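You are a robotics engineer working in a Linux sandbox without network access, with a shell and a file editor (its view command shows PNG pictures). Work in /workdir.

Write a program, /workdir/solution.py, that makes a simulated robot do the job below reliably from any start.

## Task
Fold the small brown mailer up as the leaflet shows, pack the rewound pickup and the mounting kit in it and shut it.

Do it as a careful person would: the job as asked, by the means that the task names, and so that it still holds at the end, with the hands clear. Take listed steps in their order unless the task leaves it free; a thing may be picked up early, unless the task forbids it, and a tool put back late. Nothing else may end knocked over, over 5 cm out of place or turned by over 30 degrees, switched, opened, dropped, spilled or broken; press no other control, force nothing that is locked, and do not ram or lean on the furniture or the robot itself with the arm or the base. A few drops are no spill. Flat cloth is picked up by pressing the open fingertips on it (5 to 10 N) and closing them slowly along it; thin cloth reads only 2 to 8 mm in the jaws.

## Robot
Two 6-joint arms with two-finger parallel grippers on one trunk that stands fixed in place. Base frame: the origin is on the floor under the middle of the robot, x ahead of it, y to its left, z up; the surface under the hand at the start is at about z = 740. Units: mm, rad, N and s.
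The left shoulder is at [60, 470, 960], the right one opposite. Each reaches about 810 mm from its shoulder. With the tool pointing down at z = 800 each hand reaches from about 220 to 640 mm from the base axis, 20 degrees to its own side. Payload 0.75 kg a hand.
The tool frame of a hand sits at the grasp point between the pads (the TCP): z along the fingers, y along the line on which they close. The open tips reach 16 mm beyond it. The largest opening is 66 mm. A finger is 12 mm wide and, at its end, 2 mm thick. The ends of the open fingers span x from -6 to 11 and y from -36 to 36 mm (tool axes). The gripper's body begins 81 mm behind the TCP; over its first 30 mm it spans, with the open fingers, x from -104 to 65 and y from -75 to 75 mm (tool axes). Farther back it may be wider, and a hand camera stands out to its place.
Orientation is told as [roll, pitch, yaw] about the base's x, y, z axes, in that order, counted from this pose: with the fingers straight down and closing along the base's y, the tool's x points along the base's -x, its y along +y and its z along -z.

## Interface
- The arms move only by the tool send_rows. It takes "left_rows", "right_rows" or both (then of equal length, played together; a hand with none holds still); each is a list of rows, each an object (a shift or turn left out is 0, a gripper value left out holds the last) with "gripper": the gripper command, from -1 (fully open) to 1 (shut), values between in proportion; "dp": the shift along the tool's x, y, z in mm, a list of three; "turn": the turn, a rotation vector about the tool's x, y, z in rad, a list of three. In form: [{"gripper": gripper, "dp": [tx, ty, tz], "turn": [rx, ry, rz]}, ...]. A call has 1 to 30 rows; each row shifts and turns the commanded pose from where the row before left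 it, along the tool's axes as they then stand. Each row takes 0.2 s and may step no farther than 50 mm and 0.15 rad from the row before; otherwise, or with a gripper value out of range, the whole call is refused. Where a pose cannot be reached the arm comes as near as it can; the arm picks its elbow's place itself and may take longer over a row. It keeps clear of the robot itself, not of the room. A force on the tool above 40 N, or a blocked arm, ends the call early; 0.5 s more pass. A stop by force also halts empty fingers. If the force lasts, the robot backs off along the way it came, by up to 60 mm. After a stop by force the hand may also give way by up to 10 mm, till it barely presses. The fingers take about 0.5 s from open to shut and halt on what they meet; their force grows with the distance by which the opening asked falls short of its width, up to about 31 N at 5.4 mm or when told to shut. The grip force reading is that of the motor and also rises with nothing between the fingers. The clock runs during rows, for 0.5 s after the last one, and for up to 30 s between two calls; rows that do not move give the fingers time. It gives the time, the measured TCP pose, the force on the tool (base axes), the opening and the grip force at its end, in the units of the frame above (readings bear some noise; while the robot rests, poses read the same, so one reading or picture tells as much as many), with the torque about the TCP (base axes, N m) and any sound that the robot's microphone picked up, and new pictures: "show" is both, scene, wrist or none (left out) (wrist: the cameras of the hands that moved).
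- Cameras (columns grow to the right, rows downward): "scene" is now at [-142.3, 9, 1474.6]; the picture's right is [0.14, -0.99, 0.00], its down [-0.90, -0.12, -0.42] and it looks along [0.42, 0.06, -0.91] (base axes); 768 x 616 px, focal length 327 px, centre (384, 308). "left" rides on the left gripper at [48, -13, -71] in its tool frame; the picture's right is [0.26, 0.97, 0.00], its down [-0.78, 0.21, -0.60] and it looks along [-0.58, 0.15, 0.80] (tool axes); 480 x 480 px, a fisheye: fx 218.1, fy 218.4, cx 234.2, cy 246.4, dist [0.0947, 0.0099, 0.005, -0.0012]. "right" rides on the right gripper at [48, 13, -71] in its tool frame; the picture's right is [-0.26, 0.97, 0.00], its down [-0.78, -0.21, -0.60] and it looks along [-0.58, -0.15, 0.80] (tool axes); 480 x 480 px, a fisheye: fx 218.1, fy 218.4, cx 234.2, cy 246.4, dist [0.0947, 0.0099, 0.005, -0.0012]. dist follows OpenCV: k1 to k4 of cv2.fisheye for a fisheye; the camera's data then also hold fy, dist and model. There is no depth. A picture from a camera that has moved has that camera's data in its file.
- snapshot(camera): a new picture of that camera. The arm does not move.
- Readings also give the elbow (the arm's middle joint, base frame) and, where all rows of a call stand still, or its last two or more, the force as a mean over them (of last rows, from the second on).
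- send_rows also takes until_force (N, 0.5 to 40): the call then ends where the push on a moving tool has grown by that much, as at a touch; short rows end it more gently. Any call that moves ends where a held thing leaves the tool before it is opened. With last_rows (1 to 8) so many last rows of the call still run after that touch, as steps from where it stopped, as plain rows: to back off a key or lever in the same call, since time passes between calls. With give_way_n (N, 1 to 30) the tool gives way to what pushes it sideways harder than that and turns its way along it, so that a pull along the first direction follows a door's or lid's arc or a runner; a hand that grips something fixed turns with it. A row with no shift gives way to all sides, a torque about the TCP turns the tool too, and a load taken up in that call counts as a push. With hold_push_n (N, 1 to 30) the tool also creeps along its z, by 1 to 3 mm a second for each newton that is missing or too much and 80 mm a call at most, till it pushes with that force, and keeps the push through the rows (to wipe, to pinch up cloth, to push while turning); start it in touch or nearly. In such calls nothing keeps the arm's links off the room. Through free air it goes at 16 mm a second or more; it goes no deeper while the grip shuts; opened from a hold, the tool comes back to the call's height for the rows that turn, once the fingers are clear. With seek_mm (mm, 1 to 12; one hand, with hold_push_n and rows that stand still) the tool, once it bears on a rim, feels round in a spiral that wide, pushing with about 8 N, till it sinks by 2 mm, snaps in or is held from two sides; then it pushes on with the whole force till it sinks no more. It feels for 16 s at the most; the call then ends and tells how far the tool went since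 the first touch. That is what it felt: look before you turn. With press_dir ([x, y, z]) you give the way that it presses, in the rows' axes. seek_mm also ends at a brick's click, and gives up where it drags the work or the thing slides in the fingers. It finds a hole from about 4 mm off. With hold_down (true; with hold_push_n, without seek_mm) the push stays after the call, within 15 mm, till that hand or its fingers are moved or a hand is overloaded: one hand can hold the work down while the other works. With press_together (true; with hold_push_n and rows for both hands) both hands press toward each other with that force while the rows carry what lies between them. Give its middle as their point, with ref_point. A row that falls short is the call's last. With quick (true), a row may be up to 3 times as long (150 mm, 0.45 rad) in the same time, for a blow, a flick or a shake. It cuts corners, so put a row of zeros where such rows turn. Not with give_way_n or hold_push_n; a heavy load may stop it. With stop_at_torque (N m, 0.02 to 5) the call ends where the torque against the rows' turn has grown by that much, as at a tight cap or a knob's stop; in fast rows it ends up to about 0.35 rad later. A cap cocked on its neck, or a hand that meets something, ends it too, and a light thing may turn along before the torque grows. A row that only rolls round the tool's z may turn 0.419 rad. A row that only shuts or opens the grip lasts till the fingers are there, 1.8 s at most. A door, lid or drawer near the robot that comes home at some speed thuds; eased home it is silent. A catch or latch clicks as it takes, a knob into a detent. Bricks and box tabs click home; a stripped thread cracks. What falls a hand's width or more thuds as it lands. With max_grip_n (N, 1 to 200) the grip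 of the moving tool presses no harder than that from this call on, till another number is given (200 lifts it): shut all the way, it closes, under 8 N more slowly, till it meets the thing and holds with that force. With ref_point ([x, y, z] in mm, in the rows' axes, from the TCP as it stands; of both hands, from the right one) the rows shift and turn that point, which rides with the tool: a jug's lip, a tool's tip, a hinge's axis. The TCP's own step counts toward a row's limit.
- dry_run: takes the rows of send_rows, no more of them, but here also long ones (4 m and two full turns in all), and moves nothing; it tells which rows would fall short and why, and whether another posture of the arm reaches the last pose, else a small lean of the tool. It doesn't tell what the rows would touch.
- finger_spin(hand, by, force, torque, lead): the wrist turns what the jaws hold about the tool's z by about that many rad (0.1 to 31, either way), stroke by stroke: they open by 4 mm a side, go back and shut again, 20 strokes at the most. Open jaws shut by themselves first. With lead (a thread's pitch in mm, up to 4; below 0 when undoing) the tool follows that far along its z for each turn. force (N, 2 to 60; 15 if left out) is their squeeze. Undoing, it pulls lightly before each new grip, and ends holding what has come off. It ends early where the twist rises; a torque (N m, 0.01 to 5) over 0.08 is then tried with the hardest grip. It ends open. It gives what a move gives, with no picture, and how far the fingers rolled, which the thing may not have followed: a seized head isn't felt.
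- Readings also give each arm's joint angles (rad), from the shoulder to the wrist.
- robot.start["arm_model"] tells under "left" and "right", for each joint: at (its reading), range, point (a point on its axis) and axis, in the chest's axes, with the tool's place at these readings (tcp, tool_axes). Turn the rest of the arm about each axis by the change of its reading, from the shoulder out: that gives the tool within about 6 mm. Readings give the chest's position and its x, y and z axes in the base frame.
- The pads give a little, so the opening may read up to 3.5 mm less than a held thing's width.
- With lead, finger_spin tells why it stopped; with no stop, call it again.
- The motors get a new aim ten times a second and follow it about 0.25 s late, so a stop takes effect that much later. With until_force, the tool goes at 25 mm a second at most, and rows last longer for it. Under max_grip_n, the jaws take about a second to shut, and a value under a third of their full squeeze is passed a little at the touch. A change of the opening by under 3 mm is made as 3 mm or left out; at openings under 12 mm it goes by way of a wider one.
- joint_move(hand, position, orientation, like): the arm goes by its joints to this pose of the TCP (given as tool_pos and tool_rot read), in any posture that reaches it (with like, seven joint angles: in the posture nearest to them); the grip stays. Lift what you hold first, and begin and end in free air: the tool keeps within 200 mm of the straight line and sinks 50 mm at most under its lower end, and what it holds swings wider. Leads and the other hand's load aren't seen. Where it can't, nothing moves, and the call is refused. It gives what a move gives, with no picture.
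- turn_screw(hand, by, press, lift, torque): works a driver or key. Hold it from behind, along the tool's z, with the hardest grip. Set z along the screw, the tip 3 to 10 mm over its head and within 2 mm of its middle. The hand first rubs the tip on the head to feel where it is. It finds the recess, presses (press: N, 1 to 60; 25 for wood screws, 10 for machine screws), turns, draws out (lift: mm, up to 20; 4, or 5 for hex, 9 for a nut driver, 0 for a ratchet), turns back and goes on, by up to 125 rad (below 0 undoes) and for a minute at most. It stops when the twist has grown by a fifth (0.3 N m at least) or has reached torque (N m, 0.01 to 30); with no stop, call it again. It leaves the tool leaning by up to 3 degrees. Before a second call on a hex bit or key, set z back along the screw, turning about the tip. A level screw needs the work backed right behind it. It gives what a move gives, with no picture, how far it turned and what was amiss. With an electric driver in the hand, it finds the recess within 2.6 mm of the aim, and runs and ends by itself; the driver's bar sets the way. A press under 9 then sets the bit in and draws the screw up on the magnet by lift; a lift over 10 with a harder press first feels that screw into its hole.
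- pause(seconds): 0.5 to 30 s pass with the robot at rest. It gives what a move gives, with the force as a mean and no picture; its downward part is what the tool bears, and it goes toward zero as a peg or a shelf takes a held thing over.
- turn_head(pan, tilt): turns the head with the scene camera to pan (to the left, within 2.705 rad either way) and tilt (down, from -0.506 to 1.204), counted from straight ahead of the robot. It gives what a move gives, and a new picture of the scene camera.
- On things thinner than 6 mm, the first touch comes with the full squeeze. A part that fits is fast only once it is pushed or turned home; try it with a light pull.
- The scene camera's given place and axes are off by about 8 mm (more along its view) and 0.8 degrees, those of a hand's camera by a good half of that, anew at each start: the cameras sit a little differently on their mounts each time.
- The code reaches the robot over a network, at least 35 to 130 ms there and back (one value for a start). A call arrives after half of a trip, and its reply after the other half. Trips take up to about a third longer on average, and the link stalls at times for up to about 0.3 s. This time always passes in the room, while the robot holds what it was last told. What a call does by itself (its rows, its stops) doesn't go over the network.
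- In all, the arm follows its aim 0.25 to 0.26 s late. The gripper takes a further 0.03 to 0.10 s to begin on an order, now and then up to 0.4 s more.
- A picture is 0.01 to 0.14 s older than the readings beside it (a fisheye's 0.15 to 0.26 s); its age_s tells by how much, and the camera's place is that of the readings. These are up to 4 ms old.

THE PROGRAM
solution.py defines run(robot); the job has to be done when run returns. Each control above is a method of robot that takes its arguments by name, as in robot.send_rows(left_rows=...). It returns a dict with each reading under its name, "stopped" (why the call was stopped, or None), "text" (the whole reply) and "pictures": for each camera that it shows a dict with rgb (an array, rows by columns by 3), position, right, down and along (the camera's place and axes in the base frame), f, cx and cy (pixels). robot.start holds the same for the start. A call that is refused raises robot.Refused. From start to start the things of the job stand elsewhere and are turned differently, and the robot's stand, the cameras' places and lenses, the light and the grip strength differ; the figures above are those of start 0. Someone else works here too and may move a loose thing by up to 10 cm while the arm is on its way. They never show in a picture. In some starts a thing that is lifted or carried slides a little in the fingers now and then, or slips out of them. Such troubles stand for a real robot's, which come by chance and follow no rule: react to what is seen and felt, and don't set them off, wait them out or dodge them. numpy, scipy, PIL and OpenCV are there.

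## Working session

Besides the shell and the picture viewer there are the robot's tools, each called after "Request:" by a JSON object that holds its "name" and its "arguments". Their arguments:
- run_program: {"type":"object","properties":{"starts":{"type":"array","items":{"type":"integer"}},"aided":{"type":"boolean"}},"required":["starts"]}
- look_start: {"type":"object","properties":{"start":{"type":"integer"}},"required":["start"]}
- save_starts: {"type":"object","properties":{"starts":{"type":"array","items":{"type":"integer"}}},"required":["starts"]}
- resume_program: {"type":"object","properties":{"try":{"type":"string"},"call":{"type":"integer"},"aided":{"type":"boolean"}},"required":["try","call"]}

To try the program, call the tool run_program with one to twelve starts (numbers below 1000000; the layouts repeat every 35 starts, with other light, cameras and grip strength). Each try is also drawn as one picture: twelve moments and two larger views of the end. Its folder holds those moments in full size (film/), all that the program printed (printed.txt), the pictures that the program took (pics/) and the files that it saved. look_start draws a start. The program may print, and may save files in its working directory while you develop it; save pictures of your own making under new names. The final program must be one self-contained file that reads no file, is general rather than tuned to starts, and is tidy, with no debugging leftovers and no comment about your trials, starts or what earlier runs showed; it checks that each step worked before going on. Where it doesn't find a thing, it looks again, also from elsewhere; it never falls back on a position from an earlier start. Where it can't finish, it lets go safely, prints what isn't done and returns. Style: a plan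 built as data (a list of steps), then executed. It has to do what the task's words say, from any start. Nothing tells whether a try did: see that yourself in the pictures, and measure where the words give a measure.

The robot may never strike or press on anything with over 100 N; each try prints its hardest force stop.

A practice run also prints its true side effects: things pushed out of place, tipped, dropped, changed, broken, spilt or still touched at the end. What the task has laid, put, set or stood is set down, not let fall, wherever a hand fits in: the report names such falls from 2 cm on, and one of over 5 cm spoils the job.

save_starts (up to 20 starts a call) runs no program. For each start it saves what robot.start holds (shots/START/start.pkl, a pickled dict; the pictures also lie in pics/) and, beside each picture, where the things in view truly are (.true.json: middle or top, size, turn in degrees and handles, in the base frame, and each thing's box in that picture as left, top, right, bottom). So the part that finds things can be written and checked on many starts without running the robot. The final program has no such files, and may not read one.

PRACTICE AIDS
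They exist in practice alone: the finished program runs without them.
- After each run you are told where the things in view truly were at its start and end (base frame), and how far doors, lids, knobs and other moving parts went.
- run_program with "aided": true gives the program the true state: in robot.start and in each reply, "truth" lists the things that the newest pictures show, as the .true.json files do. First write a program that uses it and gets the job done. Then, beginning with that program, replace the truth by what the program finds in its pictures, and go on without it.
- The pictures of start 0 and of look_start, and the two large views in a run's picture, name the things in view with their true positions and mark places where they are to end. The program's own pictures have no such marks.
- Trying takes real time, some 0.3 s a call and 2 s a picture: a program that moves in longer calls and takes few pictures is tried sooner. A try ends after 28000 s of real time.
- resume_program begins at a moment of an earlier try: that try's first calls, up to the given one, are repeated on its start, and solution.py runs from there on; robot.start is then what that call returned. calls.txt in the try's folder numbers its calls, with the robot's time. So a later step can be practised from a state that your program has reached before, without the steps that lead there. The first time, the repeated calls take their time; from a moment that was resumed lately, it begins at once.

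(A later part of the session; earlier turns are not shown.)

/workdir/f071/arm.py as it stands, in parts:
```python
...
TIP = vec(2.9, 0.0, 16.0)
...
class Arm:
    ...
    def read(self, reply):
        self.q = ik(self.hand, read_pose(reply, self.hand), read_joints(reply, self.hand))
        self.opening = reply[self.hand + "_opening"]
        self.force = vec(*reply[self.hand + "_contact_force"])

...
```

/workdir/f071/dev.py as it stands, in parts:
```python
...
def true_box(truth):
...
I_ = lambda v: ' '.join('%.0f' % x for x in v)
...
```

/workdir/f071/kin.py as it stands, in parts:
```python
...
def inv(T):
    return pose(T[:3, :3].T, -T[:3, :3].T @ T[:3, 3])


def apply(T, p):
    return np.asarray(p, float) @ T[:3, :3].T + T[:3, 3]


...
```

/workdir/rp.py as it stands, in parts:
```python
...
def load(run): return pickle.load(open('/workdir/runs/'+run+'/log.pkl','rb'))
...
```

```bash
cd /workdir && cat f/job.py f/plan.py f/arm.py
```

```text
def rounded(length, width, height, radius):
    """Points around the top of a block with rounded corners, and their outward normals."""
    turn = np.linspace(0, 2 * math.pi, 64, endpoint=False) + 0.05
    half = vec(length, width) / 2
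    ray = np.c_[np.cos(turn), np.sin(turn)]
    ray *= half / np.abs(ray).max(1, keepdims=True)
    core = np.clip(ray, radius - half, half - radius)
    normal = (ray - core) / np.linalg.norm(ray - core, axis=1, keepdims=True)
    return np.c_[core + normal * radius, np.full(64, height)], np.c_[normal, np.zeros(64)]


def blue_cue(inside, outside):
    return np.tanh((outside[..., 1] - inside[..., 1]) / 0.5) * (inside[..., 2] < 0.25) * (outside[..., 2] > 0.3)


def cream_cue(inside, outside):
    paler = outside[..., 1] - inside[..., 1] + 0.7 * np.minimum(inside[..., 0] - outside[..., 0], 0.5)
    return np.tanh(paler / 0.4) * (inside[..., 1] > -0.08) * (inside[..., 0] > 4.3) * (outside[..., 1] > -0.1)


Thing = namedtuple("Thing", "length width height corner side cue enough grip_height grip_force")
THINGS = {
    "board": Thing(120, 160, 8, 2, 4, card_cue, 0.45, None, None),
    "kit": Thing(56, 40, 16, 2, 8, blue_cue, 0.3, 2.0, 9),
    "pickup": Thing(70, 18, 17, 8, 0, cream_cue, 0.58, 4.5, 16),
}


class Job(Rig):
    """The robot with what it knows of the table."""

    def __init__(self, robot):
        Rig.__init__(self, robot)
        self.tracker = Tracker(self.arms)
        self.holds = {}
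        self.places = {}
        self.creased = set()
        self.packed = set()
        self.fetched_from = None
        self.attempt = 0
        self.board_home = None
        self.clutter = np.zeros((0, 2))

    @property
    def box(self):
        return self.tracker.box

    def fold(self, name):
        return self.tracker.fold(name)

    def expect(self, name, angle, spread):
        self.tracker.expect(name, angle, spread)

    def shoot(self, *cameras):
        self.wait(0.6)
        return [Shot(name, self.robot.snapshot(camera=name)["pictures"][name], self.arms) for name in cameras]

    def look(self, *hands, shift=3.0, guesses=({},)):
        """Brings the mailer's place and folds up to date; gives how far it had moved."""
        tracker, before, shots = self.tracker, self.box, self.shoot("scene", *hands)
        tracker.loosen(shift)
        guess = tracker.state()
        share = tracker.update(shots, 1 + int(shift // 4), guesses)
        if share < 0.6:
            near = tracker.state()
            tracker.restore(guess)
            tracker.hunt(shots[0], guess[0][PLACE], 130, 0.7)
            wide = tracker.update(shots, 4, guesses)
            if wide < share + 0.05:
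                tracker.restore(near)
            share = max(share, wide)
        if share < 0.4:
            tracker.restore(guess)
            raise Setback("the mailer doesn't look as it should")
        distance, turn = gap(before, self.box)
        return distance + turn * 100

    def spot(self, shot, name, centre, reach, turn=math.pi / 2, floor=0.0):
        """The best place for a thing in a shot, and how well it fits there."""
        thing = THINGS[name]
        points, normals = rounded(thing.length, thing.width, floor + thing.height, thing.corner)
        C = self.tracker.camera(shot)
        coarse = min(thing.width / 4, 8.0) * (1 if np.max(reach) > 40 else 0.6)
        return search(shot, C, points, normals, thing.cue, centre, reach, turn, coarse, thing.side)

    def note_clutter(self, shot):
        """Keeps the places on the far part of the table where something other than wood or card shows."""
        cells = lattice((620, -100), (140, 400), (5, 5))
        points = np.c_[cells, np.full(len(cells), TABLE)]
        tones = shot.sample(shot.project(points[None], self.tracker.camera(shot)))[0]
        wood = np.median(tones[cells[:, 0] < 520], axis=0)
        white = (tones[:, 2] < 0.55 * wood[2]) & (tones[:, 0] > wood[0] + 0.15)
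        off_board = np.linalg.norm(cells - self.places["board"][:2], axis=1) > 115
        self.clutter = cells[(white | (tones[:, 1] > wood[1] + 0.25)) & off_board]

    def room_ahead(self, y, half_width):
        ahead = np.sort(self.clutter[np.abs(self.clutter[:, 1] - y) < half_width, 0])
        return ahead[10] - 3 if len(ahead) > 10 else 760.0


PLAN = [
    ("find the mailer and the board", survey),
    ("measure the left arm", calibrate, "left"),
    ("measure the right arm", calibrate, "right"),
    ("slide the board aside", set_board_aside),
    ("bring the blank between the hands", centre_blank),
    ("measure the right arm over the blank", calibrate, "right"),
    ("measure the left arm over the blank", calibrate, "left"),
    ("bend up the back wall's ear", lift_ear, "back"),
    ("raise the back wall", raise_wall, "back"),
    ("push the blank ahead", push_ahead),
    ("bend up the front wall's ear", lift_ear, "front"),
    ("raise the front wall", raise_wall, "front"),
    ("fold in the left front ear", fold_ear, "left", "front"),
    ("fold in the left back ear", fold_ear, "left", "back"),
    ("square the back wall", square_wall, "back"),
    ("square the front wall", square_wall, "front"),
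    ("bend up the left side", lift_side, "left"),
    ("roll and lock the left side", roll_side, "left"),
    ("fold in the right front ear", fold_ear, "right", "front"),
    ("fold in the right back ear", fold_ear, "right", "back"),
    ("bend up the right side", lift_side, "right"),
    ("roll and lock the right side", roll_side, "right"),
    ("fold in the right wing", fold_wing, "right", 385),
    ("pack the pickup", pack, "pickup", 27),
    ("pack the mounting kit", pack, "kit", -21),
    ("fold in the left wing", fold_wing, "left", 365),
    ("bend the tuck flap", fold_tuck, 365),
    ("shut the lid", shut_lid),
    ("make room for the board", clear_boards_place),
    ("slide the board back", put_board_back),
    ("take the hands away", stand_clear),
]


def stand_down(job):
    """Frees both hands, the working one first, and takes them up from the table."""
    for hand in sorted(SIDE, key=lambda hand: hand in job.holds):
        arm = job.arms[hand]
        try:
            if hand in job.holds:
                let_go(job, hand)
            elif apply(arm.now(), TIP)[2] < TABLE + 100 or arm.opening < 5:
                job.relax(hand)
                job.play({}, {hand: jaws(min(max(arm.opening + 8, 18), 66))}, rest=1, max_grip_n=200)
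                job.follow(hand, [drawn_back(moved(arm.goal, EZ * 15), 75)], step=15)
            job.sync(hand)
        except Exception:
            continue


def carry_out(job, skill, details):
    """Tries a step up to three times; gives what went wrong, or None."""
    for job.attempt in range(3):
        try:
            return skill(job, *details)
        except Exception as setback:
            trouble = str(setback)
            stand_down(job)
    return trouble


def run(robot):
    job = Job(robot)
    for number, (_, skill, *details) in enumerate(PLAN):
        trouble = carry_out(job, skill, details)
        if trouble:
            print("Gave up: %s. Not done: %s." % (trouble, "; ".join(step[0] for step in PLAN[number:])))
            return
    print("The mailer is folded, packed and shut.")


LAG = vec(0.003, 0.0095, 0.0075, 0.002, 0.0035, 0.002)
LAG_BY_LOAD = vec(0.0, 0.00125, 0.0, 0.0, 0.0, 0.0)
SAG = vec(0.0, 0.0029, 0.002, 0.009, 0.007, 0.0)
SAG_KEPT = 0.8
STIFF = vec(130.0, 185.0, 400.0, 90.0, 110.0, 20.0)
EASY_LOW = vec(-2.9, -1.7, 0.35, -2.9, 0.2, -2.99)
PLATE_FRONT, PLATE_TOP = 170.0, 833.0
TIP = vec(2.9, 0.0, 16.0)


def weight_torque(hand, q):
    T, axes, points = chain(hand, q)
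    links = ((0.8, (points[1] + points[2]) / 2, 2), (0.9, (points[2] + points[3]) / 2, 3),
             (0.9, points[3] + T[:3, 2] * 90, 5))
    torque = np.zeros(6)
    for mass, at, n in links:
        lever = at - points[:n]
        torque[:n] += mass * 9.81e-3 * (axes[:n, 1] * lever[:, 0] - axes[:n, 0] * lever[:, 1])
    return torque


def aim(z, x):
    """Axes of a tool that points along z, with its x as near to x as can be."""
    z = unit(z)
    x = unit(np.asarray(x, float) - z * np.dot(x, z))
    return np.column_stack([x, np.cross(z, x), z])


def at(R, point, tip=TIP):
    return pose(R, np.asarray(point, float) - R @ tip)


def blend(A, B, t):
    w = rotvec(A[:3, :3].T @ B[:3, :3])
    return pose(A[:3, :3] @ rot(w, t), A[:3, 3] + (B[:3, 3] - A[:3, 3]) * t)


def gap(A, B):
    return np.linalg.norm(A[:3, 3] - B[:3, 3]), np.linalg.norm(rotvec(A[:3, :3].T @ B[:3, :3]))


def line(A, B, step, turn=0.1):
    d, a = gap(A, B)
    n = max(1, math.ceil(max(d / step, a / turn)))
    return [blend(A, B, (i + 1) / n) for i in range(n)]


class Arm:
    """One arm: what its readings truly mean, and which commands bring it where it is wanted."""

    def __init__(self, hand, start):
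        self.hand = hand
        self.offset = np.zeros(6)
        self.shift = np.zeros(3)
        self.read(start)
        self.command = read_pose(start, hand)
        self.mount = inv(self.command) @ View(start["pictures"][hand]).T
        self.goal = self.now()
        self.grip = -1.0
        self.adrift = False

    def read(self, reply):
        self.q = ik(self.hand, read_pose(reply, self.hand), read_joints(reply, self.hand))
        self.opening = reply[self.hand + "_opening"]
        self.force = vec(*reply[self.hand + "_contact_force"])

    def lose_command(self):
        """The robot has put its commanded pose back to about where the arm stands."""
        self.command = fk(self.hand, self.q - SAG_KEPT * SAG * weight_torque(self.hand, self.q))

    def correct(self, offset, shift):
        q = self.joints(self.goal)
        self.offset, self.shift = offset, shift
        self.goal = self.true_pose(q)

    def true_pose(self, q):
        return moved(fk(self.hand, q + self.offset), self.shift)

    def now(self):
        return self.true_pose(self.q)

    def joints(self, T):
        q = ik(self.hand, moved(T, -self.shift)) - self.offset
        q[5] = wrap(q[5])
        return q

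    def can_take(self, T, margin=25.0):
        """Whether the arm reaches a pose at ease, with the gripper clear of the robot's base plate."""
        q = self.joints(T)
        if gap(self.true_pose(q), T)[0] > 1 or np.any(q < EASY_LOW) or np.any(q > HIGH - 0.06):
            return False
        corners = apply(T, hull_corners(self.hand))
        return np.maximum(corners[:, 0] - PLATE_FRONT, corners[:, 2] - PLATE_TOP).min() > margin

    def lag(self, q):
        return LAG + LAG_BY_LOAD * np.abs(weight_torque(self.hand, q))

    def strain(self):
        """How far each joint lies short of its command, the weight's part aside."""
        return wrap(ik(self.hand, self.command) - self.q) + SAG * weight_torque(self.hand, self.q)

    def astray(self):
        """Whether the arm is farther from its goal than it comes to rest in free air."""
        return np.abs(self.strain()).max() > 0.055 or gap(self.now(), self.goal)[0] > 8

    def commands(self, path, push=None, lead=1.0):
        """Commanded poses along a path: each joint is led by its friction, and by a wanted push."""
        before, out = self.q, []
        side = np.clip(self.strain() / self.lag(self.q), -1, 1)
        for T in path:
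            q = self.joints(T)
            side = np.clip(side + (q - before) / (LAG * 0.15), -1, 1)
            c = q + self.lag(q) * side * lead - SAG * weight_torque(self.hand, q)
            if push is not None:
                c += jacobian(self.hand, q)[:3].T @ push * 1e-3 / STIFF
            out.append(fk(self.hand, np.clip(c, LOW + 0.005, HIGH - 0.005)))
            before = q
        return out


class Setback(Exception):
    """A step didn't go as it should."""


def need(condition, complaint):
    if not condition:
        raise Setback(complaint)


class Rig:
    def __init__(self, robot):
        self.robot = robot
        self.reply = robot.start
        self.arms = {hand: Arm(hand, robot.start) for hand in SIDE}
        self.clicks = 0

    def take(self, reply):
        self.reply = reply
        self.clicks += sum(row.count("click") for row in reply["text"].splitlines() if row.startswith("heard"))
        for hand, arm in self.arms.items():
            arm.read(reply)
            if hand + " hand out of reach" in reply["text"]:
                arm.lose_command()
                arm.adrift = True

    def wait(self, seconds):
        self.take(self.robot.pause(seconds=seconds))
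        if self.reply["stopped"]:
            self.recover([])

    def sync(self, hand, T=None):
        """A move by the joints, after which the commanded pose is known."""
        arm = self.arms[hand]
        q = arm.q if T is None else arm.joints(T)
        C = fk(hand, q)
        R = C[:3, :3] @ np.diag([-1.0, 1.0, -1.0])
        angles = [math.atan2(R[2, 1], R[2, 2]), -math.asin(R[2, 0]), math.atan2(R[1, 0], R[0, 0])]
        like = np.insert(q * np.where([1, 0, 0, 1, 0, 1], -SIDE[hand], 1), 2, 0.0)
        arm.command, arm.goal, arm.adrift = C, arm.true_pose(q), False
        self.take(self.robot.joint_move(hand=hand, position=C[:3, 3].tolist(), orientation=angles,
                                        like=like.tolist()))

    def play(self, commands, grips=None, rest=0, ramp=False, **options):
        """Sends each hand through its commanded poses, together."""
        grips = grips or {}
        hands = list(dict.fromkeys([*commands, *grips]))
        poses = {h: [self.arms[h].command] for h in hands}
        for i in range(max([len(c) for c in commands.values()] + [1])):
            ends = {h: commands[h][min(i, len(commands[h]) - 1)] if h in commands else poses[h][-1] for h in hands}
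            parts = max(len(line(poses[h][-1], ends[h], 49.0, 0.147)) for h in hands)
            for h in hands:
                poses[h] += [blend(poses[h][-1], ends[h], (k + 1) / parts) for k in range(parts)]
        moving = len(poses[hands[0]]) - 1
        ramps = {h: np.linspace(self.arms[h].grip if ramp else g, g, moving + 1)[1:] for h, g in grips.items()}
        for h in hands:
            poses[h] += [poses[h][-1]] * rest
        for first in range(0, moving + rest, 30):
            rows = {}
            for h in hands:
                part = poses[h][first:first + 31]
                steps = [inv(A) @ B for A, B in zip(part, part[1:])]
                rows[h + "_rows"] = [{"dp": D[:3, 3].tolist(), "turn": rotvec(D[:3, :3]).tolist()} for D in steps]
                for row, grip in zip(rows[h + "_rows"], ramps.get(h, [])[first:]):
                    self.arms[h].grip = row["gripper"] = float(grip)
                self.arms[h].command = part[-1]
            self.take(self.robot.send_rows(**rows, **options))
            if self.reply["stopped"]:
                done = first + self.recover(hands)
                for h in grips:
                    self.arms[h].grip = ramps[h][min(done, moving) - 1]
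                return self.play({h: poses[h][done + 1:] or poses[h][-1:] for h in hands}, grips, 0, ramp, **options)

    def recover(self, hands):
        """After a stop, gives the row to go on from: card that leaves the fingers is no cause for breaking off."""
        stop, idle = self.reply["stopped"], {h: [arm.command] for h, arm in self.arms.items() if h not in hands}
        for hand, arm in self.arms.items():
            if hand in hands or "measured" in stop:
                arm.lose_command()
        row = re.search(r"row (\d+).*left the tool", stop)
        if row is None:
            for arm in self.arms.values():
                arm.goal = arm.now()
            raise Setback("a move was stopped: " + stop)
        if idle:
            self.play(idle)
        return max(int(row[1]), 1)

    def trace(self, paths, push=None, grips=None, **options):
        """Sends each hand along its path of true tool poses."""
        for hand, path in paths.items():
            self.arms[hand].goal = path[-1]
        self.play({h: self.arms[h].commands(path, push) for h, path in paths.items()}, grips, **options)

    def follow(self, hand, poses, step=12.0, push=None, grip=None, **options):
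        """Straight lines through true tool poses."""
        path = [self.arms[hand].goal]
        for T in poses:
            path += line(path[-1], T, step)
        self.trace({hand: path[1:]}, push, None if grip is None else {hand: grip}, **options)

    def travel(self, hand, T, grip=None):
        """Through free air, joint by joint."""
        arm = self.arms[hand]
        a, b = arm.q, arm.joints(T)
        n = max(len(line(arm.now(), T, 42.0, 0.135)), math.ceil(abs(b[5] - a[5]) / 0.135))
        path = [arm.true_pose(a + (b - a) * (i + 1) / n) for i in range(n - 1)] + [T]
        self.trace({hand: path}, None, None if grip is None else {hand: grip})
        if arm.astray():
            self.wait(0.5)
        if arm.adrift or arm.astray():
            self.sync(hand)
            self.follow(hand, [T])

    def relax(self, hand, push=None):
        """Commands the place where the arm stands, so that it presses with the given push only."""
        arm = self.arms[hand]
        arm.goal = arm.now()
        self.play({hand: arm.commands([arm.goal], push, lead=0.0)})

    def settle(self, hand, within=1.2, tries=3):
        """Takes out what is left between the tool and its goal."""
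        arm = self.arms[hand]
        for _ in range(tries):
            if np.linalg.norm(apply(arm.now(), TIP) - apply(arm.goal, TIP)) < within:
                return
            miss = arm.joints(arm.goal) - arm.q
            strain, lag = arm.strain(), arm.lag(arm.q)
            turning = (miss * strain < 0.3 * lag * np.abs(miss)) & (np.abs(miss) > 0.0015)
            step = miss + np.where(turning, np.sign(miss) * lag * 0.9 - strain, 0)
            self.play({hand: [fk(hand, ik(hand, arm.command) + step)]})


def jaws(opening):
    return 1.0 - opening / 33.0
```

```bash
cd /workdir && grep -n -E '^(--|XX|!!|L|S)' runs/071_start87/out.txt | awk -F: '$1>0' | sed -n '/right front ear/,$p' | cut -c1-330 | head -80
```

```text
320:-- 18 fold in the right front ear from call 424 t 714.1
323:L 429 hold_front:3 sl share 0.92 off -0.3 0.5 0.3°
325:L 433 hold_front:5 sl share 0.97 off -0.4 0.2 0.3° li 96/99~3
331:L 442 fold_ear:13 sr share 0.84 off -0.1 2.1 0.3° li 93/99~3
337:L 451 fold_ear:25 sr share 0.87 off -0.3 2.1 -0.1° li 93/99~3
338:-- 19 fold in the right back ear from call 451 t 764.8
339:L 454 fold_ear:13 sr share 0.85 off -0.4 2.1 0.1° li 92/99~3
346:L 463 fold_ear:25 sr share 0.81 off 0.0 0.7 0.6° li 92/99~4 rw -0/58~1
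347:-- 20 bend up the right side from call 463 t 792.5
350:L 469 view_flap:3 sr share 0.79 off -0.0 -0.5 0.3° li 92/99~4
369:L 490 lift_side:13 sr share 0.72 off 0.2 0.1 0.2° li 91/99~4 rw -0/58~1
370:-- 21 roll and lock the right side from call 490 t 826.5
377:XX 496 the side wall is stuck
386:L 512 view_side:7 sr share 0.95 off -0.9 0.5 0.8° lt 86/81~4 li 90/98~4 ro 43/47~1 rt -10/1~15 ri 29/13~14 rw -0/58~1
388:L 516 hold_front:3 sl share 0.91 off -0.1 0.6 0.6° lt 87/81~4 li 91/98~4 rt -9/1~13 ri 27/13~13 rw -1/58~1
390:L 520 hold_front:5 sl share 0.91 off -0.6 -0.0 0.8° lt 87/81~4 li 91/98~4 rt -6/1~12 ri 24/13~12 rw -1/58~1
400:XX 529 the side wall is stuck
408:L 545 view_side:7 sr share 0.96 off -0.3 0.1 0.3° lt 90/82~4 li 87/97~4 lbe 81/89~2 rt 5/1~18 ri 1/10~18 rw -1/58~1
410:L 549 hold_front:3 sl share 0.92 off -0.0 0.4 0.1° lt 91/82~4 li 88/97~4 lbe 80/89~2 rt 8/1~16 ri -1/10~16 rw -1/58~1
412:L 553 hold_front:5 sl share 0.91 off -0.7 -0.2 0.2° lt 91/82~5 li 89/97~5 lbe 80/89~3 rt 9/1~14 ri -1/10~14 rw -1/58~1
424:XX 564 the side wall is stuck
431:XX GAVE UP
```

```bash
cd /workdir && cat f/dev.py sh_
```

```text
import pickle, base64, sys, traceback


def short(n):
    return ''.join(w[0] for w in n.split()) if ' ' in n else n


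def tname(n):
    return n.replace('small brown mailer', '').replace(' wall', '').replace(' lid', ' ' if 'wing' in n else ' lid').replace(' flap', '').strip().replace('  ', ' ')


def true_box(truth):
    t = truth['']
    piv = {'front': (0, -51.5), 'back': (0, 51.5), 'left outer': (-83.2, 0), 'right outer': (83.2, 0)}
    A, B = [(0, 0)], [t['centre'][:2]]
    yaws = [math.radians(t['yaw'])]
    for n, p in piv.items():
        u = truth.get(n)
        if u and u['call'] == t['call']:
            A.append(p), B.append(u['pivot'][:2])
            yaws.append(yaws[0] + wrap(math.atan2(u['axis'][1], u['axis'][0]) - math.atan2(PANELS[n][2][1], PANELS[n][2][0]) - yaws[0]))
    R = rot(EZ, (yaws[0] + np.mean(yaws[1:] or yaws)) / 2)
    return pose(R, [*(np.array(B) - np.array(A) @ R[:2, :2].T).mean(0), 740])


I_ = lambda v: ' '.join('%.0f' % x for x in v)
RIGFUN = ('play', 'trace', 'follow', 'travel', 'relax', 'settle', 'wait', 'take', 'sync', 'shoot', 'look', 'where', 'inspect', 'spot', 'update')


class DevJob(Job):
    def __init__(self, robot):
        if STATE and robot.start.get('time', 1) > 0:
            pictures = {h: robot.snapshot(camera=h)['pictures'][h] for h in SIDE}
            robot.start.update(robot.pause(seconds=0.5), pictures=pictures)
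        Job.__init__(self, robot)
        self.log, self.out = [], open('out.txt', 'w')
        self.truth, self.calls, self.step, self.gauge, self.shown, self.moving = {}, 0, 0, np.eye(4), {}, ()
        self.see(robot.start)
        if STATE and robot.start.get('time', 1) > 0:
            d, arms, tr = min((pickle.loads(base64.b64decode(s)) for s in STATE), key=lambda s: sum(np.abs(s[1][h]['q'] - self.arms[h].q).sum() for h in SIDE))
            self.__dict__.update(d)
            for h in SIDE:
                self.arms[h].__dict__.update(arms[h])
            self.tracker.x, self.tracker.P = tr
            self.calls += 3
        inner = self.tracker.update

        def update(shots, tries=1, guesses=({},)):
            prior = self.tracker.state()
            share = inner(shots, tries, guesses)
            self.log.append(dict(kind='update', n=self.calls, prior=prior, post=self.tracker.state(), shots=[s.n for s in shots], tries=tries, guesses=guesses, share=share, step=self.step,
                                 truth=dict(self.truth), gauge=self.gauge))
            if '' in self.truth:
                if self.step in (0, 1, 2, 5, 6) and share > .55 and gap(self.box, true_box(self.truth))[0] < 30:
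                    self.gauge = self.box @ inv(true_box(self.truth))
                D = inv(self.gauge @ true_box(self.truth)) @ self.box
                sd = np.sqrt(np.diag(self.tracker.P))[FOLDS]
                bad = ['%s %.0f/%.0f~%.0f' % (short(n), self.fold(n), t['now'], sd[NAMES.index(n)]) for n, t in self.truth.items()
                       if n in NAMES and 'now' in t and t['call'] > self.calls - 4 and abs(self.fold(n) - t['now']) > 3.5]
                self.say('L %3d %s %s share %.2f off %.1f %.1f %.1f°' % (self.calls, self.where(), ''.join(s.name[0] for s in shots), share, *D[:2, 3], math.degrees(rotvec(D[:3, :3])[2])), *bad)
            else:
                self.say('L %3d %s share %.2f' % (self.calls, self.where(), share), I_(self.tracker.x[:3] * (1, 1, 57.3)), *['%s=%.0f' % (short(n), self.fold(n)) for n in NAMES if abs(self.fold(n)) > 5])
            return share
        self.tracker.update = update

    def where(self):
        f = sys._getframe(1)
        while f.f_code.co_name in RIGFUN:
            f = f.f_back
        return '%s:%d' % (f.f_code.co_name, f.f_lineno - f.f_code.co_firstlineno)

    def state(self):
        d = {k: v for k, v in self.__dict__.items() if k not in ('robot', 'arms', 'tracker', 'log', 'out', 'reply')}
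        return pickle.dumps((d, {h: a.__dict__ for h, a in self.arms.items()}, self.tracker.state()))

    def say(self, *a):
        print(*a, file=self.out, flush=True)

    def see(self, r):
        for t in r.get('truth') or []:
            self.truth[tname(t['name'])] = dict(t, call=self.calls)

    def play(self, commands, grips=None, *a, **k):
        self.moving = list(dict.fromkeys([*commands, *(grips or {})]))
        Job.play(self, commands, grips, *a, **k)

    def take(self, reply):
        Job.take(self, reply)
        self.calls += 1
        self.see(reply)
        d = {k: v for k, v in reply.items() if k not in ('pictures', 'truth')}
        d.update(kind='move', n=self.calls, step=self.step, where=self.where(), cmd={h: a.command.copy() for h, a in self.arms.items()}, box=self.box, truth=dict(self.truth), gauge=self.gauge,
                 goal={h: a.goal.copy() for h, a in self.arms.items()}, now={h: a.now() for h, a in self.arms.items()})
        self.log.append(d)
        extra = [l[:150] for l in reply['text'].split('\n') if not l.startswith(('left', 'right', 'chest', 'head', 'truth', 'time', 'stop'))]
        if reply['stopped'] or extra:
            self.say('!!', self.calls, self.where(), (reply['stopped'] or '')[:120], extra)
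        M = self.gauge @ true_box(self.truth) if '' in self.truth else self.box
        ang = {n: t['now'] for n, t in self.truth.items() if abs(t.get('now', 0) - self.shown.get(n, 0)) > 2.5}
        for h in self.moving[-1:] or ([None] if ang else []):
            self.shown.update(ang)
            s = '  %3d %s' % (self.calls, self.where())
            if h:
                a = self.arms[h]
                s += ' %s at %s err %s F %s op %.0f' % (h[0], I_(apply(inv(M) @ a.now(), TIP)), I_(M[:3, :3].T @ (apply(a.now(), TIP) - apply(a.goal, TIP))), I_(M[:3, :3].T @ a.force), a.opening)
            self.say(s, '|', *['%s=%.0f' % (short(k), v) for k, v in sorted(ang.items())], '|', I_(M[:2, 3]), '%.0f' % math.degrees(math.atan2(M[1, 0], M[0, 0])), self.truth.get('', {}).get('tilt') or '')
        self.moving = ()

    def shoot(self, *cameras):
        self.wait(0.6)
        shots = []
        for name in cameras:
            r = self.robot.snapshot(camera=name)
            self.calls += 1
            self.see(r)
            shots.append(Shot(name, r['pictures'][name], self.arms))
            shots[-1].n = self.calls
            self.log.append(dict(kind='shot', n=self.calls, step=self.step, where=self.where(), name=name, pic=r['pictures'][name], arms={h: dict(a.__dict__) for h, a in self.arms.items()},
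                                 x=self.tracker.x.copy(), truth=dict(self.truth), gauge=self.gauge))
        return shots

    def spot(self, shot, name, centre, reach, turn=math.pi / 2, floor=0.0):
        place, fit = Job.spot(self, shot, name, centre, reach, turn, floor)
        t = self.truth.get({'kit': 'mounting kit', 'pickup': 'rewound pickup', 'board': 'order board'}[name])
        self.log.append(dict(kind='spot', n=shot.n, name=name, args=(centre, reach, turn, floor), place=place, fit=fit, step=self.step))
        self.say('S %3d %s %s %s fit %.2f at %s' % (self.calls, self.where(), name, shot.name, fit, I_(place * (1, 1, 57.3))),
                 *(['off', I_(place[:2] - apply(self.gauge, t['centre'])[:2]), '%.0f' % math.degrees(wrap(2 * (place[2] - math.radians(t['yaw']))) / 2), 'age', self.calls - t['call']] if t else []))
        return place, fit


def run(robot):
    job = DevJob(robot)
    try:
        while job.step < min(len(PLAN), STOP):
            what, skill, *details = PLAN[job.step]
            job.say('--', job.step, what, 'from call', job.calls, 't', job.reply.get('time'))
            for job.attempt in range(ATTEMPTS):
                try:
                    skill(job, *details)
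                    break
                except (Setback, robot.Refused) as e:
                    job.say('XX', job.calls, str(e)[:200])
                    job.shoot('scene', 'left', 'right')
                    stand_down(job)
                    pickle.dump(job.log, open('log.pkl', 'wb'))
            else:
                job.say('XX GAVE UP')
                return
            job.step += 1
            job.log.append(dict(kind='state', call=job.calls, state=job.state(), step=job.step))
        job.shoot('scene')
        job.say('-- END', job.calls, 't', job.reply.get('time'), *['%s %s %s' % (n[-3:], I_(apply(inv(true_box(job.truth)), job.truth[n]['centre'])), job.truth[n]['tilt']) for n in ('mounting kit', 'rewound pickup') if n in job.truth])
    except Exception:
        job.say('XX CRASH', traceback.format_exc()[-600:])
    finally:
        pickle.dump(job.log, open('log.pkl', 'wb'))
#!/bin/bash
awk -v a=$2 -v b=$3 '{n=($1=="!!"||$1=="L"||$1=="XX"||$1=="S")?$2:$1} n+0>=a && n+0<=b' runs/$1*/out.txt | sed 's/; the commanded.*one//; s/work_side:2/ws/; s/stopped in row//' | cut -c1-${4:-130}
```

```bash
cd /workdir && ./sh_ 071_start87 424 566 150
```

```text
L 424 roll_side:17 sl share 0.95 off -0.3 0.3 0.1° li 95/99~2
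  425 let_go:16 r at 116 2 62 err 0 1 -1 F -8 11 -9 op 30 | | 407 9 -92 
  426 ready:5 l at -191 -11 119 err -1 -1 -1 F 8 14 -5 op 24 | | 407 9 -92 
L 429 hold_front:3 sl share 0.92 off -0.3 0.5 0.3°
  430 hold_front:4 l at -40 -52 88 err -2 0 -0 F 1 5 5 op 24 | | 407 9 -92 
L 433 hold_front:5 sl share 0.97 off -0.4 0.2 0.3° li 96/99~3
  434 hold_front:6 l at -37 -54 49 err 1 -1 1 F -7 -9 8 op 24 | | 407 9 -92 
  435 hold_front:8 l at -37 -52 49 err 1 0 1 F -5 -3 7 op 2 | | 407 9 -92 
  436 slide_box:5 l at -37 -52 49 err 2 -0 1 F 10 10 -8 op 2 | | 396 43 -91 
  437 slide_box:6 l at -37 -51 49 err -0 -0 -0 F -1 -5 8 op 2 | | 395 44 -91 
  438 ready:5 r at 175 -14 107 err -13 -10 -13 F 2 -2 -9 op 30 | | 395 44 -91 
L 442 fold_ear:13 sr share 0.84 off -0.1 2.1 0.3° li 93/99~3
  443 fold_ear:18 r at 138 -77 50 err -0 -1 1 F -1 4 5 op 0 | | 395 44 -91 
  444 fold_ear:19 r at 103 -77 14 err 1 -1 -0 F 9 -6 7 op 0 | front=90 | 395 44 -91 
  445 fold_ear:22 r at 58 -24 16 err 2 3 -0 F 6 -0 -0 op 0 | rfe=145 | 397 45 -90 
  447 fold_ear:24 r at 139 -27 100 err -1 1 -1 F -9 10 -8 op 0 | rfe=87 | 396 44 -90 
  448 ready:5 r at 190 -11 119 err -1 -0 -1 F 0 -1 -9 op 0 | | 396 44 -90 
L 451 fold_ear:25 sr share 0.87 off -0.3 2.1 -0.1° li 93/99~3
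L 454 fold_ear:13 sr share 0.85 off -0.4 2.1 0.1° li 92/99~3
  455 fold_ear:18 r at 141 80 50 err 2 -0 0 F 8 -13 5 op 0 | | 396 44 -90 
  456 fold_ear:19 r at 105 80 13 err 1 0 -1 F 9 -12 7 op 0 | | 396 45 -90 
  457 fold_ear:22 r at 58 26 14 err 2 -1 -2 F 13 -10 7 op 0 | rbe=144 rw=97 | 398 47 -89 
  458 fold_ear:23 | rbe=147 rfe=91 rw=100 | 399 47 -89 
  459 fold_ear:24 r at 140 -5 94 err -0 1 -2 F -10 9 -10 op 0 | rbe=87 rfe=83 rw=58 | 398 47 -89 
  460 ready:5 r at 191 -13 120 err -1 0 -0 F 0 -2 -9 op 0 | | 398 47 -89 
L 463 fold_ear:25 sr share 0.81 off 0.0 0.7 0.6° li 92/99~4 rw -0/58~1
  464 ready:5 r at 194 -10 119 err 5 -2 -1 F 8 -12 1 op 0 | | 398 46 -89 
  466 view_flap:2 r at 176 -19 30 err -1 1 3 F 11 -11 3 op 66 | | 398 46 -89 
L 469 view_flap:3 sr share 0.79 off -0.0 -0.5 0.3° li 92/99~4
  470 scoop:6 r at 177 -22 1 err -0 -1 1 F -2 1 5 op 66 | | 398 46 -89 
  471 scoop:7 r at 177 -23 1 err -0 -0 -0 F 2 -2 1 op 66 | | 398 46 -89 
  472 scoop:8 r at 183 -23 1 err 5 1 -0 F 9 -6 2 op 43 | | 399 47 -89 
  473 scoop:10 r at 183 -24 1 err 8 2 1 F 24 -15 12 op 43 | | 400 48 -88 
  474 scoop:15 r at 183 -24 1 err 8 2 -2 F 13 -6 -7 op 43 | | 400 48 -88 
  475 scoop:15 r at 183 -24 2 err 8 2 -5 F 11 -5 -6 op 43 | | 400 48 -88 
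  476 scoop:15 r at 183 -23 4 err 8 3 -6 F -4 12 -9 op 43 | | 400 48 -88 
  477 scoop:15 r at 183 -23 9 err 9 3 -5 F 8 2 -9 op 43 | ri=3 rt=4 | 400 48 -88 
  478 scoop:15 r at 182 -23 13 err 9 3 -5 F 10 -3 -9 op 43 | | 400 48 -88 
  479 scoop:15 r at 180 -23 20 err 9 3 -4 F 8 1 -8 op 43 | ri=10 rt=10 | 400 48 -88 
  480 scoop:15 r at 178 -23 27 err 9 3 -2 F 8 -2 -7 op 43 | ri=13 rt=13 | 400 49 -88 
  481 scoop:15 r at 173 -23 34 err 8 3 -2 F 10 -3 -7 op 43 | ri=21 | 400 49 -88 
  482 scoop:15 r at 165 -24 42 err 5 3 -0 F 8 -2 -7 op 42 | ri=34 | 400 49 -88 
  483 scoop:15 r at 156 -24 49 err 4 3 1 F 16 -12 3 op 42 | ri=44 | 400 49 -88 
  484 scoop:15 r at 149 -23 54 err 4 3 1 F 15 -11 2 op 42 | ri=50 | 400 49 -88 
  485 scoop:15 r at 140 -24 56 err 3 2 1 F 16 -12 3 op 42 | ri=59 ro=4 | 400 49 -88 
  486 scoop:18 r at 140 -25 86 err 1 1 -2 F 1 -1 -8 op 42 | ri=26 ro=0 rt=-0 | 400 48 -88 
  487 ready:5 r at 192 -12 120 err 0 2 0 F -10 14 -2 op 42 | | 400 48 -88 
L 490 lift_side:13 sr share 0.72 off 0.2 0.1 0.2° li 91/99~4 rw -0/58~1
  491 crease_top:7 r at 237 1 49 err 0 0 1 F -1 3 5 op 0 | | 400 48 -88 
  492 crease_top:8 r at 208 0 8 err 1 -1 0 F 6 -9 7 op 0 | | 400 48 -88 
  493 crease_top:13 r at 104 1 67 err 3 1 -1 F 11 -12 4 op 0 | rfe=88 ri=18 ro=76 rw=65 | 401 49 -88 
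  494 crease_top:14 r at 89 1 71 err 4 2 -1 F 10 -11 6 op 0 | ri=12 ro=88 rw=88 | 401 49 -88 
  495 ws r at 86 2 66 err 8 6 -2 F 17 -13 8 op 0 | rbe=91 ri=4 rt=3 rw=91 | 402 50 -87 
  496 ws r at 86 4 64 err 13 12 2 F 24 -12 13 op 0 | rbe=103 rfe=102 ri=-3 rt=9 | 405 53 -85 
XX 496 the side wall is stuck
  497 run:12 | rbe=108 rfe=108 ro=91 | 405 53 -85 
  501 stand_down:8 r at 87 5 63 err 1 1 -0 F 3 -1 -1 op 0 | rbe=99 rfe=99 rt=1 rw=82 | 405 53 -85 
  502 stand_down:9 r at 92 5 63 err 5 4 -1 F 2 6 -2 op 18 | ri=2 rt=4 rw=90 | 406 54 -84 
  503 stand_down:10 r at 147 6 118 err -0 -1 -1 F -6 13 -8 op 18 | rbe=87 ri=13 ro=49 rt=1 rw=58 | 403 51 -87 
  505 let_go:3 l at -37 -51 49 err 0 -0 0 F -3 -4 -0 op 2 | | 403 51 -87 
  506 let_go:4 l at -37 -51 49 err -0 -0 0 F -3 -5 -0 op 12 | | 403 51 -87 
  507 let_go:5 l at -107 -49 137 err -1 -1 -2 F 8 11 -7 op 12 | rfe=87 | 402 51 -88 
  509 ready:5 r at 193 -13 118 err -0 -0 -2 F 1 -1 -9 op 18 | | 402 51 -88 
L 512 view_side:7 sr share 0.95 off -0.9 0.5 0.8° lt 86/81~4 li 90/98~4 ro 43/47~1 rt -10/1~15 ri 29/13~14 rw -0/58~1
  513 ready:5 l at -191 -13 120 err -0 -1 0 F 1 0 -10 op 12 | | 402 51 -88 
L 516 hold_front:3 sl share 0.91 off -0.1 0.6 0.6° lt 87/81~4 li 91/98~4 rt -9/1~13 ri 27/13~13 rw -1/58~1
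  517 hold_front:4 l at -38 -53 87 err -0 -1 -1 F 0 4 5 op 24 | | 402 51 -88 
L 520 hold_front:5 sl share 0.91 off -0.6 -0.0 0.8° lt 87/81~4 li 91/98~4 rt -6/1~12 ri 24/13~12 rw -1/58~1
  521 hold_front:6 l at -37 -54 49 err 1 -0 1 F -1 1 7 op 24 | | 402 51 -88 
  522 hold_front:8 l at -37 -50 49 err 1 -0 1 F -1 -2 9 op 2 | li=98 | 399 52 -87 
  523 slide_box:6 l at -37 -50 49 err 0 -0 -0 F -5 -3 12 op 2 | | 399 52 -87 
  524 ready:5 r at 189 -7 122 err -2 1 2 F 6 -8 2 op 18 | | 399 52 -87 
  525 crease_top:11 r at 175 3 75 err -1 1 -0 F -2 4 5 op 0 | | 399 52 -87 
  526 crease_top:13 r at 102 3 66 err 2 1 -2 F 10 -12 6 op 0 | ri=8 ro=78 | 400 52 -87 
  527 crease_top:14 r at 88 4 70 err 3 2 -2 F 11 -11 6 op 0 | rbe=90 rfe=90 ri=1 ro=90 rw=81 | 400 52 -87 
  528 ws r at 87 1 65 err 8 5 -3 F 16 -13 7 op 0 | rt=4 rw=89 | 402 55 -85 
  529 ws r at 86 4 64 err 13 12 2 F 23 -12 11 op 0 | rbe=106 rfe=105 ri=-6 rt=10 | 405 57 -83 
XX 529 the side wall is stuck
  534 stand_down:8 r at 88 4 63 err 1 1 -0 F 7 -6 0 op 0 | rbe=99 rfe=98 ri=-3 rt=2 rw=81 | 405 58 -83 
  535 stand_down:9 r at 92 6 64 err 5 4 0 F 5 -1 0 op 18 | ri=2 rw=89 | 406 59 -82 
  536 stand_down:10 r at 148 2 117 err -0 1 -1 F -8 13 -8 op 18 | rbe=87 ri=10 ro=51 rw=58 | 405 57 -84 
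  538 let_go:3 l at -36 -50 49 err -0 -0 0 F -5 -5 -0 op 2 | | 404 57 -84 
  539 let_go:4 l at -36 -51 49 err 0 -0 0 F -5 -5 -0 op 12 | | 404 57 -84 
  540 let_go:5 l at -106 -48 136 err 0 0 -2 F 9 9 -6 op 12 | rfe=87 | 404 57 -84 
  542 ready:5 r at 196 -19 120 err 0 0 -0 F 1 -1 -8 op 18 | ro=47 | 404 58 -85 
L 545 view_side:7 sr share 0.96 off -0.3 0.1 0.3° lt 90/82~4 li 87/97~4 lbe 81/89~2 rt 5/1~18 ri 1/10~18 rw -1/58~1
  546 ready:5 l at -190 -10 120 err 0 0 -0 F 0 0 -9 op 12 | | 404 58 -85 
L 549 hold_front:3 sl share 0.92 off -0.0 0.4 0.1° lt 91/82~4 li 88/97~4 lbe 80/89~2 rt 8/1~16 ri -1/10~16 rw -1/58~1
  550 hold_front:4 l at -40 -54 88 err -1 -2 0 F 1 1 6 op 24 | | 404 58 -85 
L 553 hold_front:5 sl share 0.91 off -0.7 -0.2 0.2° lt 91/82~5 li 89/97~5 lbe 80/89~3 rt 9/1~14 ri -1/10~14 rw -1/58~1
  554 hold_front:6 l at -39 -55 50 err -0 -2 2 F -3 -3 7 op 24 | | 404 58 -85 
  555 hold_front:8 l at -38 -50 50 err 0 -2 2 F -6 -4 7 op 2 | lt=83 | 399 58 -85 
  556 slide_box:5 l at -38 -50 50 err -1 2 2 F -7 -10 6 op 2 | | 397 46 -89 
  557 slide_box:6 l at -38 -50 49 err -0 0 -0 F -1 -3 8 op 2 | | 397 46 -90 
  558 ready:5 r at 191 -10 119 err 0 -0 -1 F -10 14 -3 op 18 | | 397 46 -90 
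  559 crease_top:11 r at 176 0 75 err 1 -0 0 F -1 2 5 op 0 | | 397 46 -90 
  560 crease_top:13 r at 103 0 68 err 2 -0 -0 F 9 -12 6 op 0 | ri=8 ro=78 | 397 46 -90 
  561 crease_top:14 r at 88 2 71 err 3 1 -1 F 10 -11 7 op 0 | ri=1 ro=90 rt=-1 rw=81 | 397 46 -90 
  562 ws r at 87 -3 66 err 7 3 -2 F 15 -13 7 op 0 | rbe=90 rfe=90 rt=5 rw=89 | 401 49 -87 
  563 ws r at 86 -0 64 err 12 10 2 F 23 -12 12 op 0 | rbe=102 rfe=101 ri=-6 rt=10 | 403 51 -86 
  564 ws r at 86 -0 64 err 14 14 6 F 25 -13 15 op 0 | rbe=109 rfe=108 | 405 55 -84 
XX 564 the side wall is stuck
```

```bash
cd /workdir && cat t11.py && cat f/model.py f/body.py && python3 t11.py 071_start87 453 454 462 463; grep -E 'rw=|lw=' runs/0{69,71,68}_*/out.txt | grep -v fold_wing | grep -v -E 'start87' | awk '{print $1,$2,$3}' | awk '{split($3,a,":"); k=a[1]; c[k]++} END{for(k in c) print k,c[k]}'
```

```text
exec(open('/workdir/fd.py').read())
log=pickle.load(open(glob.glob('/workdir/runs/%s'%sys.argv[1])[0]+'/log.pkl','rb'))
ims=[]
for d in log:
    if d['kind']=='shot' and d['n'] in map(int,sys.argv[2:]):
        im=d['pic']['rgb']
        if d['name']=='scene': im=cv2.resize(im[60:300,264:504],(480,480),interpolation=cv2.INTER_CUBIC)
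        ims.append(im)
rows=[np.hstack(ims[i:i+3]+[ims[0]*0]*(3-len(ims[i:i+3]))) for i in range(0,len(ims),3)]
cv2.imwrite('/workdir/v/p.png',np.vstack(rows)[...,::-1])


# The blank in its own frame: origin under the base's middle, X to the right, Y toward the lid.
CARD = 3.0


def mirrored(half):
    return half + [(-x, y) for x, y in half[::-1]]


def cut_out():
    """name: (parent, point on the crease, crease axis, outline)."""
    notch = [(10 * math.cos(a), -110.3 + 10 * math.sin(a)) for a in np.radians([0, 30, 60])]
    corner = [(47 + 19 * math.cos(a), 242.5 + 19 * math.sin(a)) for a in np.radians([0, 22, 45, 68, 90])]
    panels = {
        "base": (None, (0, 0), (1, 0), mirrored([(83.2, -51.5), (83.2, 51.5)])),
        "front": ("base", (0, -51.5), (-1, 0), mirrored(notch[::-1] + [(80, -110.3), (80, -51.5)])),
        "back": ("base", (0, 51.5), (1, 0), mirrored([(80, 51.5), (80, 110.4)])),
        "lid": ("back", (0, 110.4), (1, 0), mirrored([(72, 110.4), (72, 210.1)])),
        "tuck": ("lid", (0, 210.1), (1, 0), mirrored([(66, 210.1)] + corner)),
    }
    ear = [(80, 54.2), (122, 54.2), (126, 58), (126, 92), (102, 106.2), (80, 107.6)]
    wing = [(72, 113), (79, 113.6), (88, 118), (97, 124.5), (107, 135.5), (114, 145), (120.3, 155),
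            (120.3, 185), (72, 202)]
    for side, s in (("left", -1), ("right", 1)):
        for name, parent, x, outline in (
                ("outer", "base", 83.2, [(83.2, -52.3), (141.6, -52.3), (141.6, 52.3), (83.2, 52.3)]),
                ("top", side + " outer", 142.3, [(141.6, -48.3), (149, -48.3), (149, 48.3), (141.6, 48.3)]),
                ("inner", side + " top", 149, [(149, -48.3), (205.7, -45.3), (205.7, 45.3), (149, 48.3)]),
                ("back ear", "back", 80, ear),
                ("front ear", "front", 80, [(x, -y) for x, y in ear[::-1]]),
                ("wing", "lid", 72, wing)):
            panels[side + " " + name] = (parent, (s * x, 0), (0, -s), [(s * x, y) for x, y in outline[::s]])
    return panels


PANELS = cut_out()


def hull_boxes(hand, opening):
    """The gripper as boxes in the tool frame: (low corner, high corner)."""
    y = 13 * -SIDE[hand]
    boxes = [((-36, -75, -111), (18, 75, -81)), ((-30, -32, -215), (26, 32, -111)), ((-104, -22, -140), (-30, 22, -94)),
             ((18, y - 11, -100), (65, y + 11, -68))]
    for s in (-1, 1):
        for h0, h1 in ((0, 8), (8, 20), (20, 35), (35, 55), (55, 75), (75, 97)):
            h = (h0 + h1) / 2
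            ys = sorted((s * opening / 2, s * (opening / 2 + min(1.5 + .44 * h, 40))))
            boxes.append(((-2.6 - .13 * h, ys[0], 16 - h1), (8.4 + .2 * h, ys[1], 16 - h0)))
    return np.array(boxes, float)


def hull_corners(hand):
    return np.array([corner for box in hull_boxes(hand, 66)[:4] for corner in itertools.product(*box.T)])


def frames(M, folds):
    """Where each panel of the flat blank lies, for its creases' angles in degrees."""
    F = {}
    for (name, (parent, point, axis, _)), angle in zip(PANELS.items(), folds):
        p, R = vec(*point, CARD / 2), rot(vec(*axis, 0), math.radians(angle))
        F[name] = F[parent] @ pose(R, p - R @ p) if parent else M
    return np.array(list(F.values()))
shut_lid 1
hold_front 4
square_wall 46
work_side 1grep: runs/069_*/out.txt: No such file or directory
```

View /workdir/v/p.png

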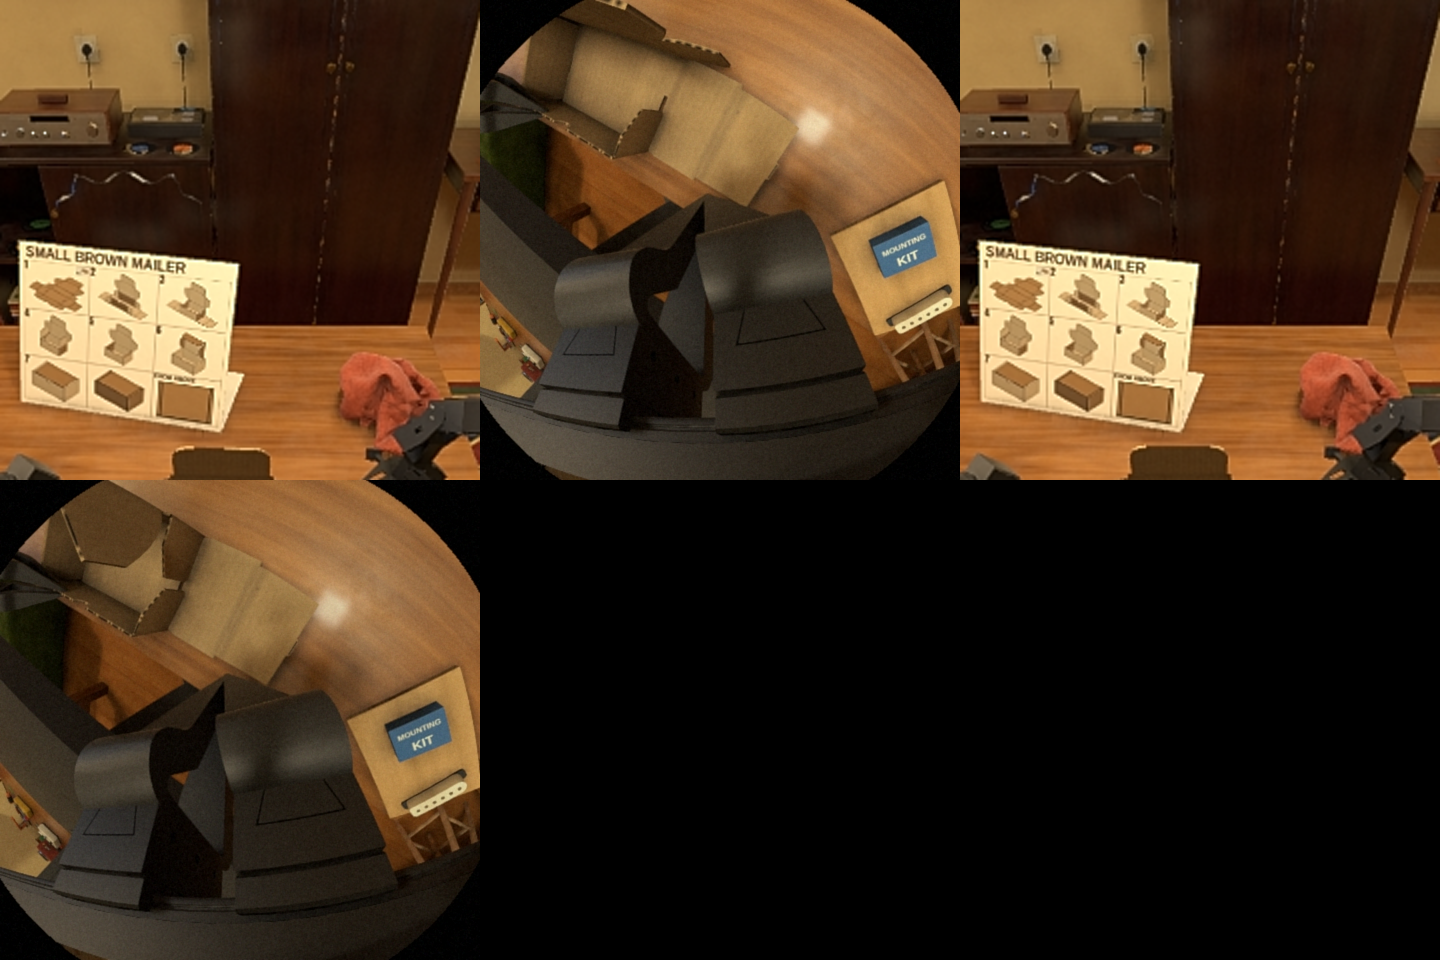

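```bash
cd /workdir && cat fd.py; cat > t24.py <<'E'
exec(open('/workdir/fd.py').read())
for r in sorted(glob.glob('/workdir/runs/%s_*'%sys.argv[1])):
    log=pickle.load(open(r+'/log.pkl','rb'))
    s=r[-2:]
    for step in (13,19):
        for d in log:
            if d['kind']=='move' and d['step']==step and d['where']=='fold_ear:19':
                h='left' if step==13 else 'right'
                t=d['truth']; M=d['gauge']@true_box(t)
                T=inv(M)@d['now'][h]
                s+=' | %s back %.0f lid %.0f wing %.0f tip %s corner %s'%(h[0],t['back']['now'],t['lid']['now'],t[h+' wing']['now'],I_(apply(T,TIP)), I_(max((apply(T,(18,y,-81)) for y in (-75,75)),key=lambda p:p[2])))
                break
    print(s)
E
python3 t24.py 071; python3 t24.py 068
```

```text
import pickle, json, glob, os, sys, time
for _f in ('kin','cam','model','body','arm','track','job'): exec(compile(open('/workdir/f/%s.py'%_f).read(),_f+'.py','exec'))
_s=open('/workdir/dev.py').read()
exec('\n'.join(l for l in _s.split('\n') if not l.startswith('exec(')))
def tname(n): return n.replace('small brown mailer', '').replace(' wall', '').replace(' lid', ' ' if 'wing' in n else ' lid').replace(' flap', '').strip().replace('  ', ' ')
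def short(n): return ''.join(w[0] for w in n.split()) if ' ' in n else n
def place_of(M): return vec(M[0,3],M[1,3],math.atan2(M[1,0],M[0,0]))
def draw(K,s,S=1,x=None):
    x=K.x if x is None else x
    im=s.rgb;r=Rim(s,K.camera(s,x),K.frames(x),1.5 if s.name=='scene' else 3);o=np.zeros(2)
    if s.name=='scene':
        o=s.project(apply(on_table(*x[:3]),(0,30,30)),K.camera(s,x)).astype(int)-96;im=im[o[1]:o[1]+192,o[0]:o[0]+192];S*=2.5
    im=cv2.resize(im,None,fx=S,fy=S,interpolation=cv2.INTER_CUBIC).copy()
    for u,st in zip(r.uv,r.strength.max(1,initial=0)): cv2.circle(im,tuple(np.int32((u-o+.5)*S)),1,(0,255,0) if st>1.2 else (255,0,255),-1)
    return imTraceback (most recent call last):
  File "/workdir/t24.py", line 9, in <module>
    t=d['truth']; M=d['gauge']@true_box(t)
                               ^^^^^^^^
NameError: name 'true_box' is not defined
Traceback (most recent call last):
  File "/workdir/t24.py", line 9, in <module>
    t=d['truth']; M=d['gauge']@true_box(t)
                               ^^^^^^^^
NameError: name 'true_box' is not defined
```

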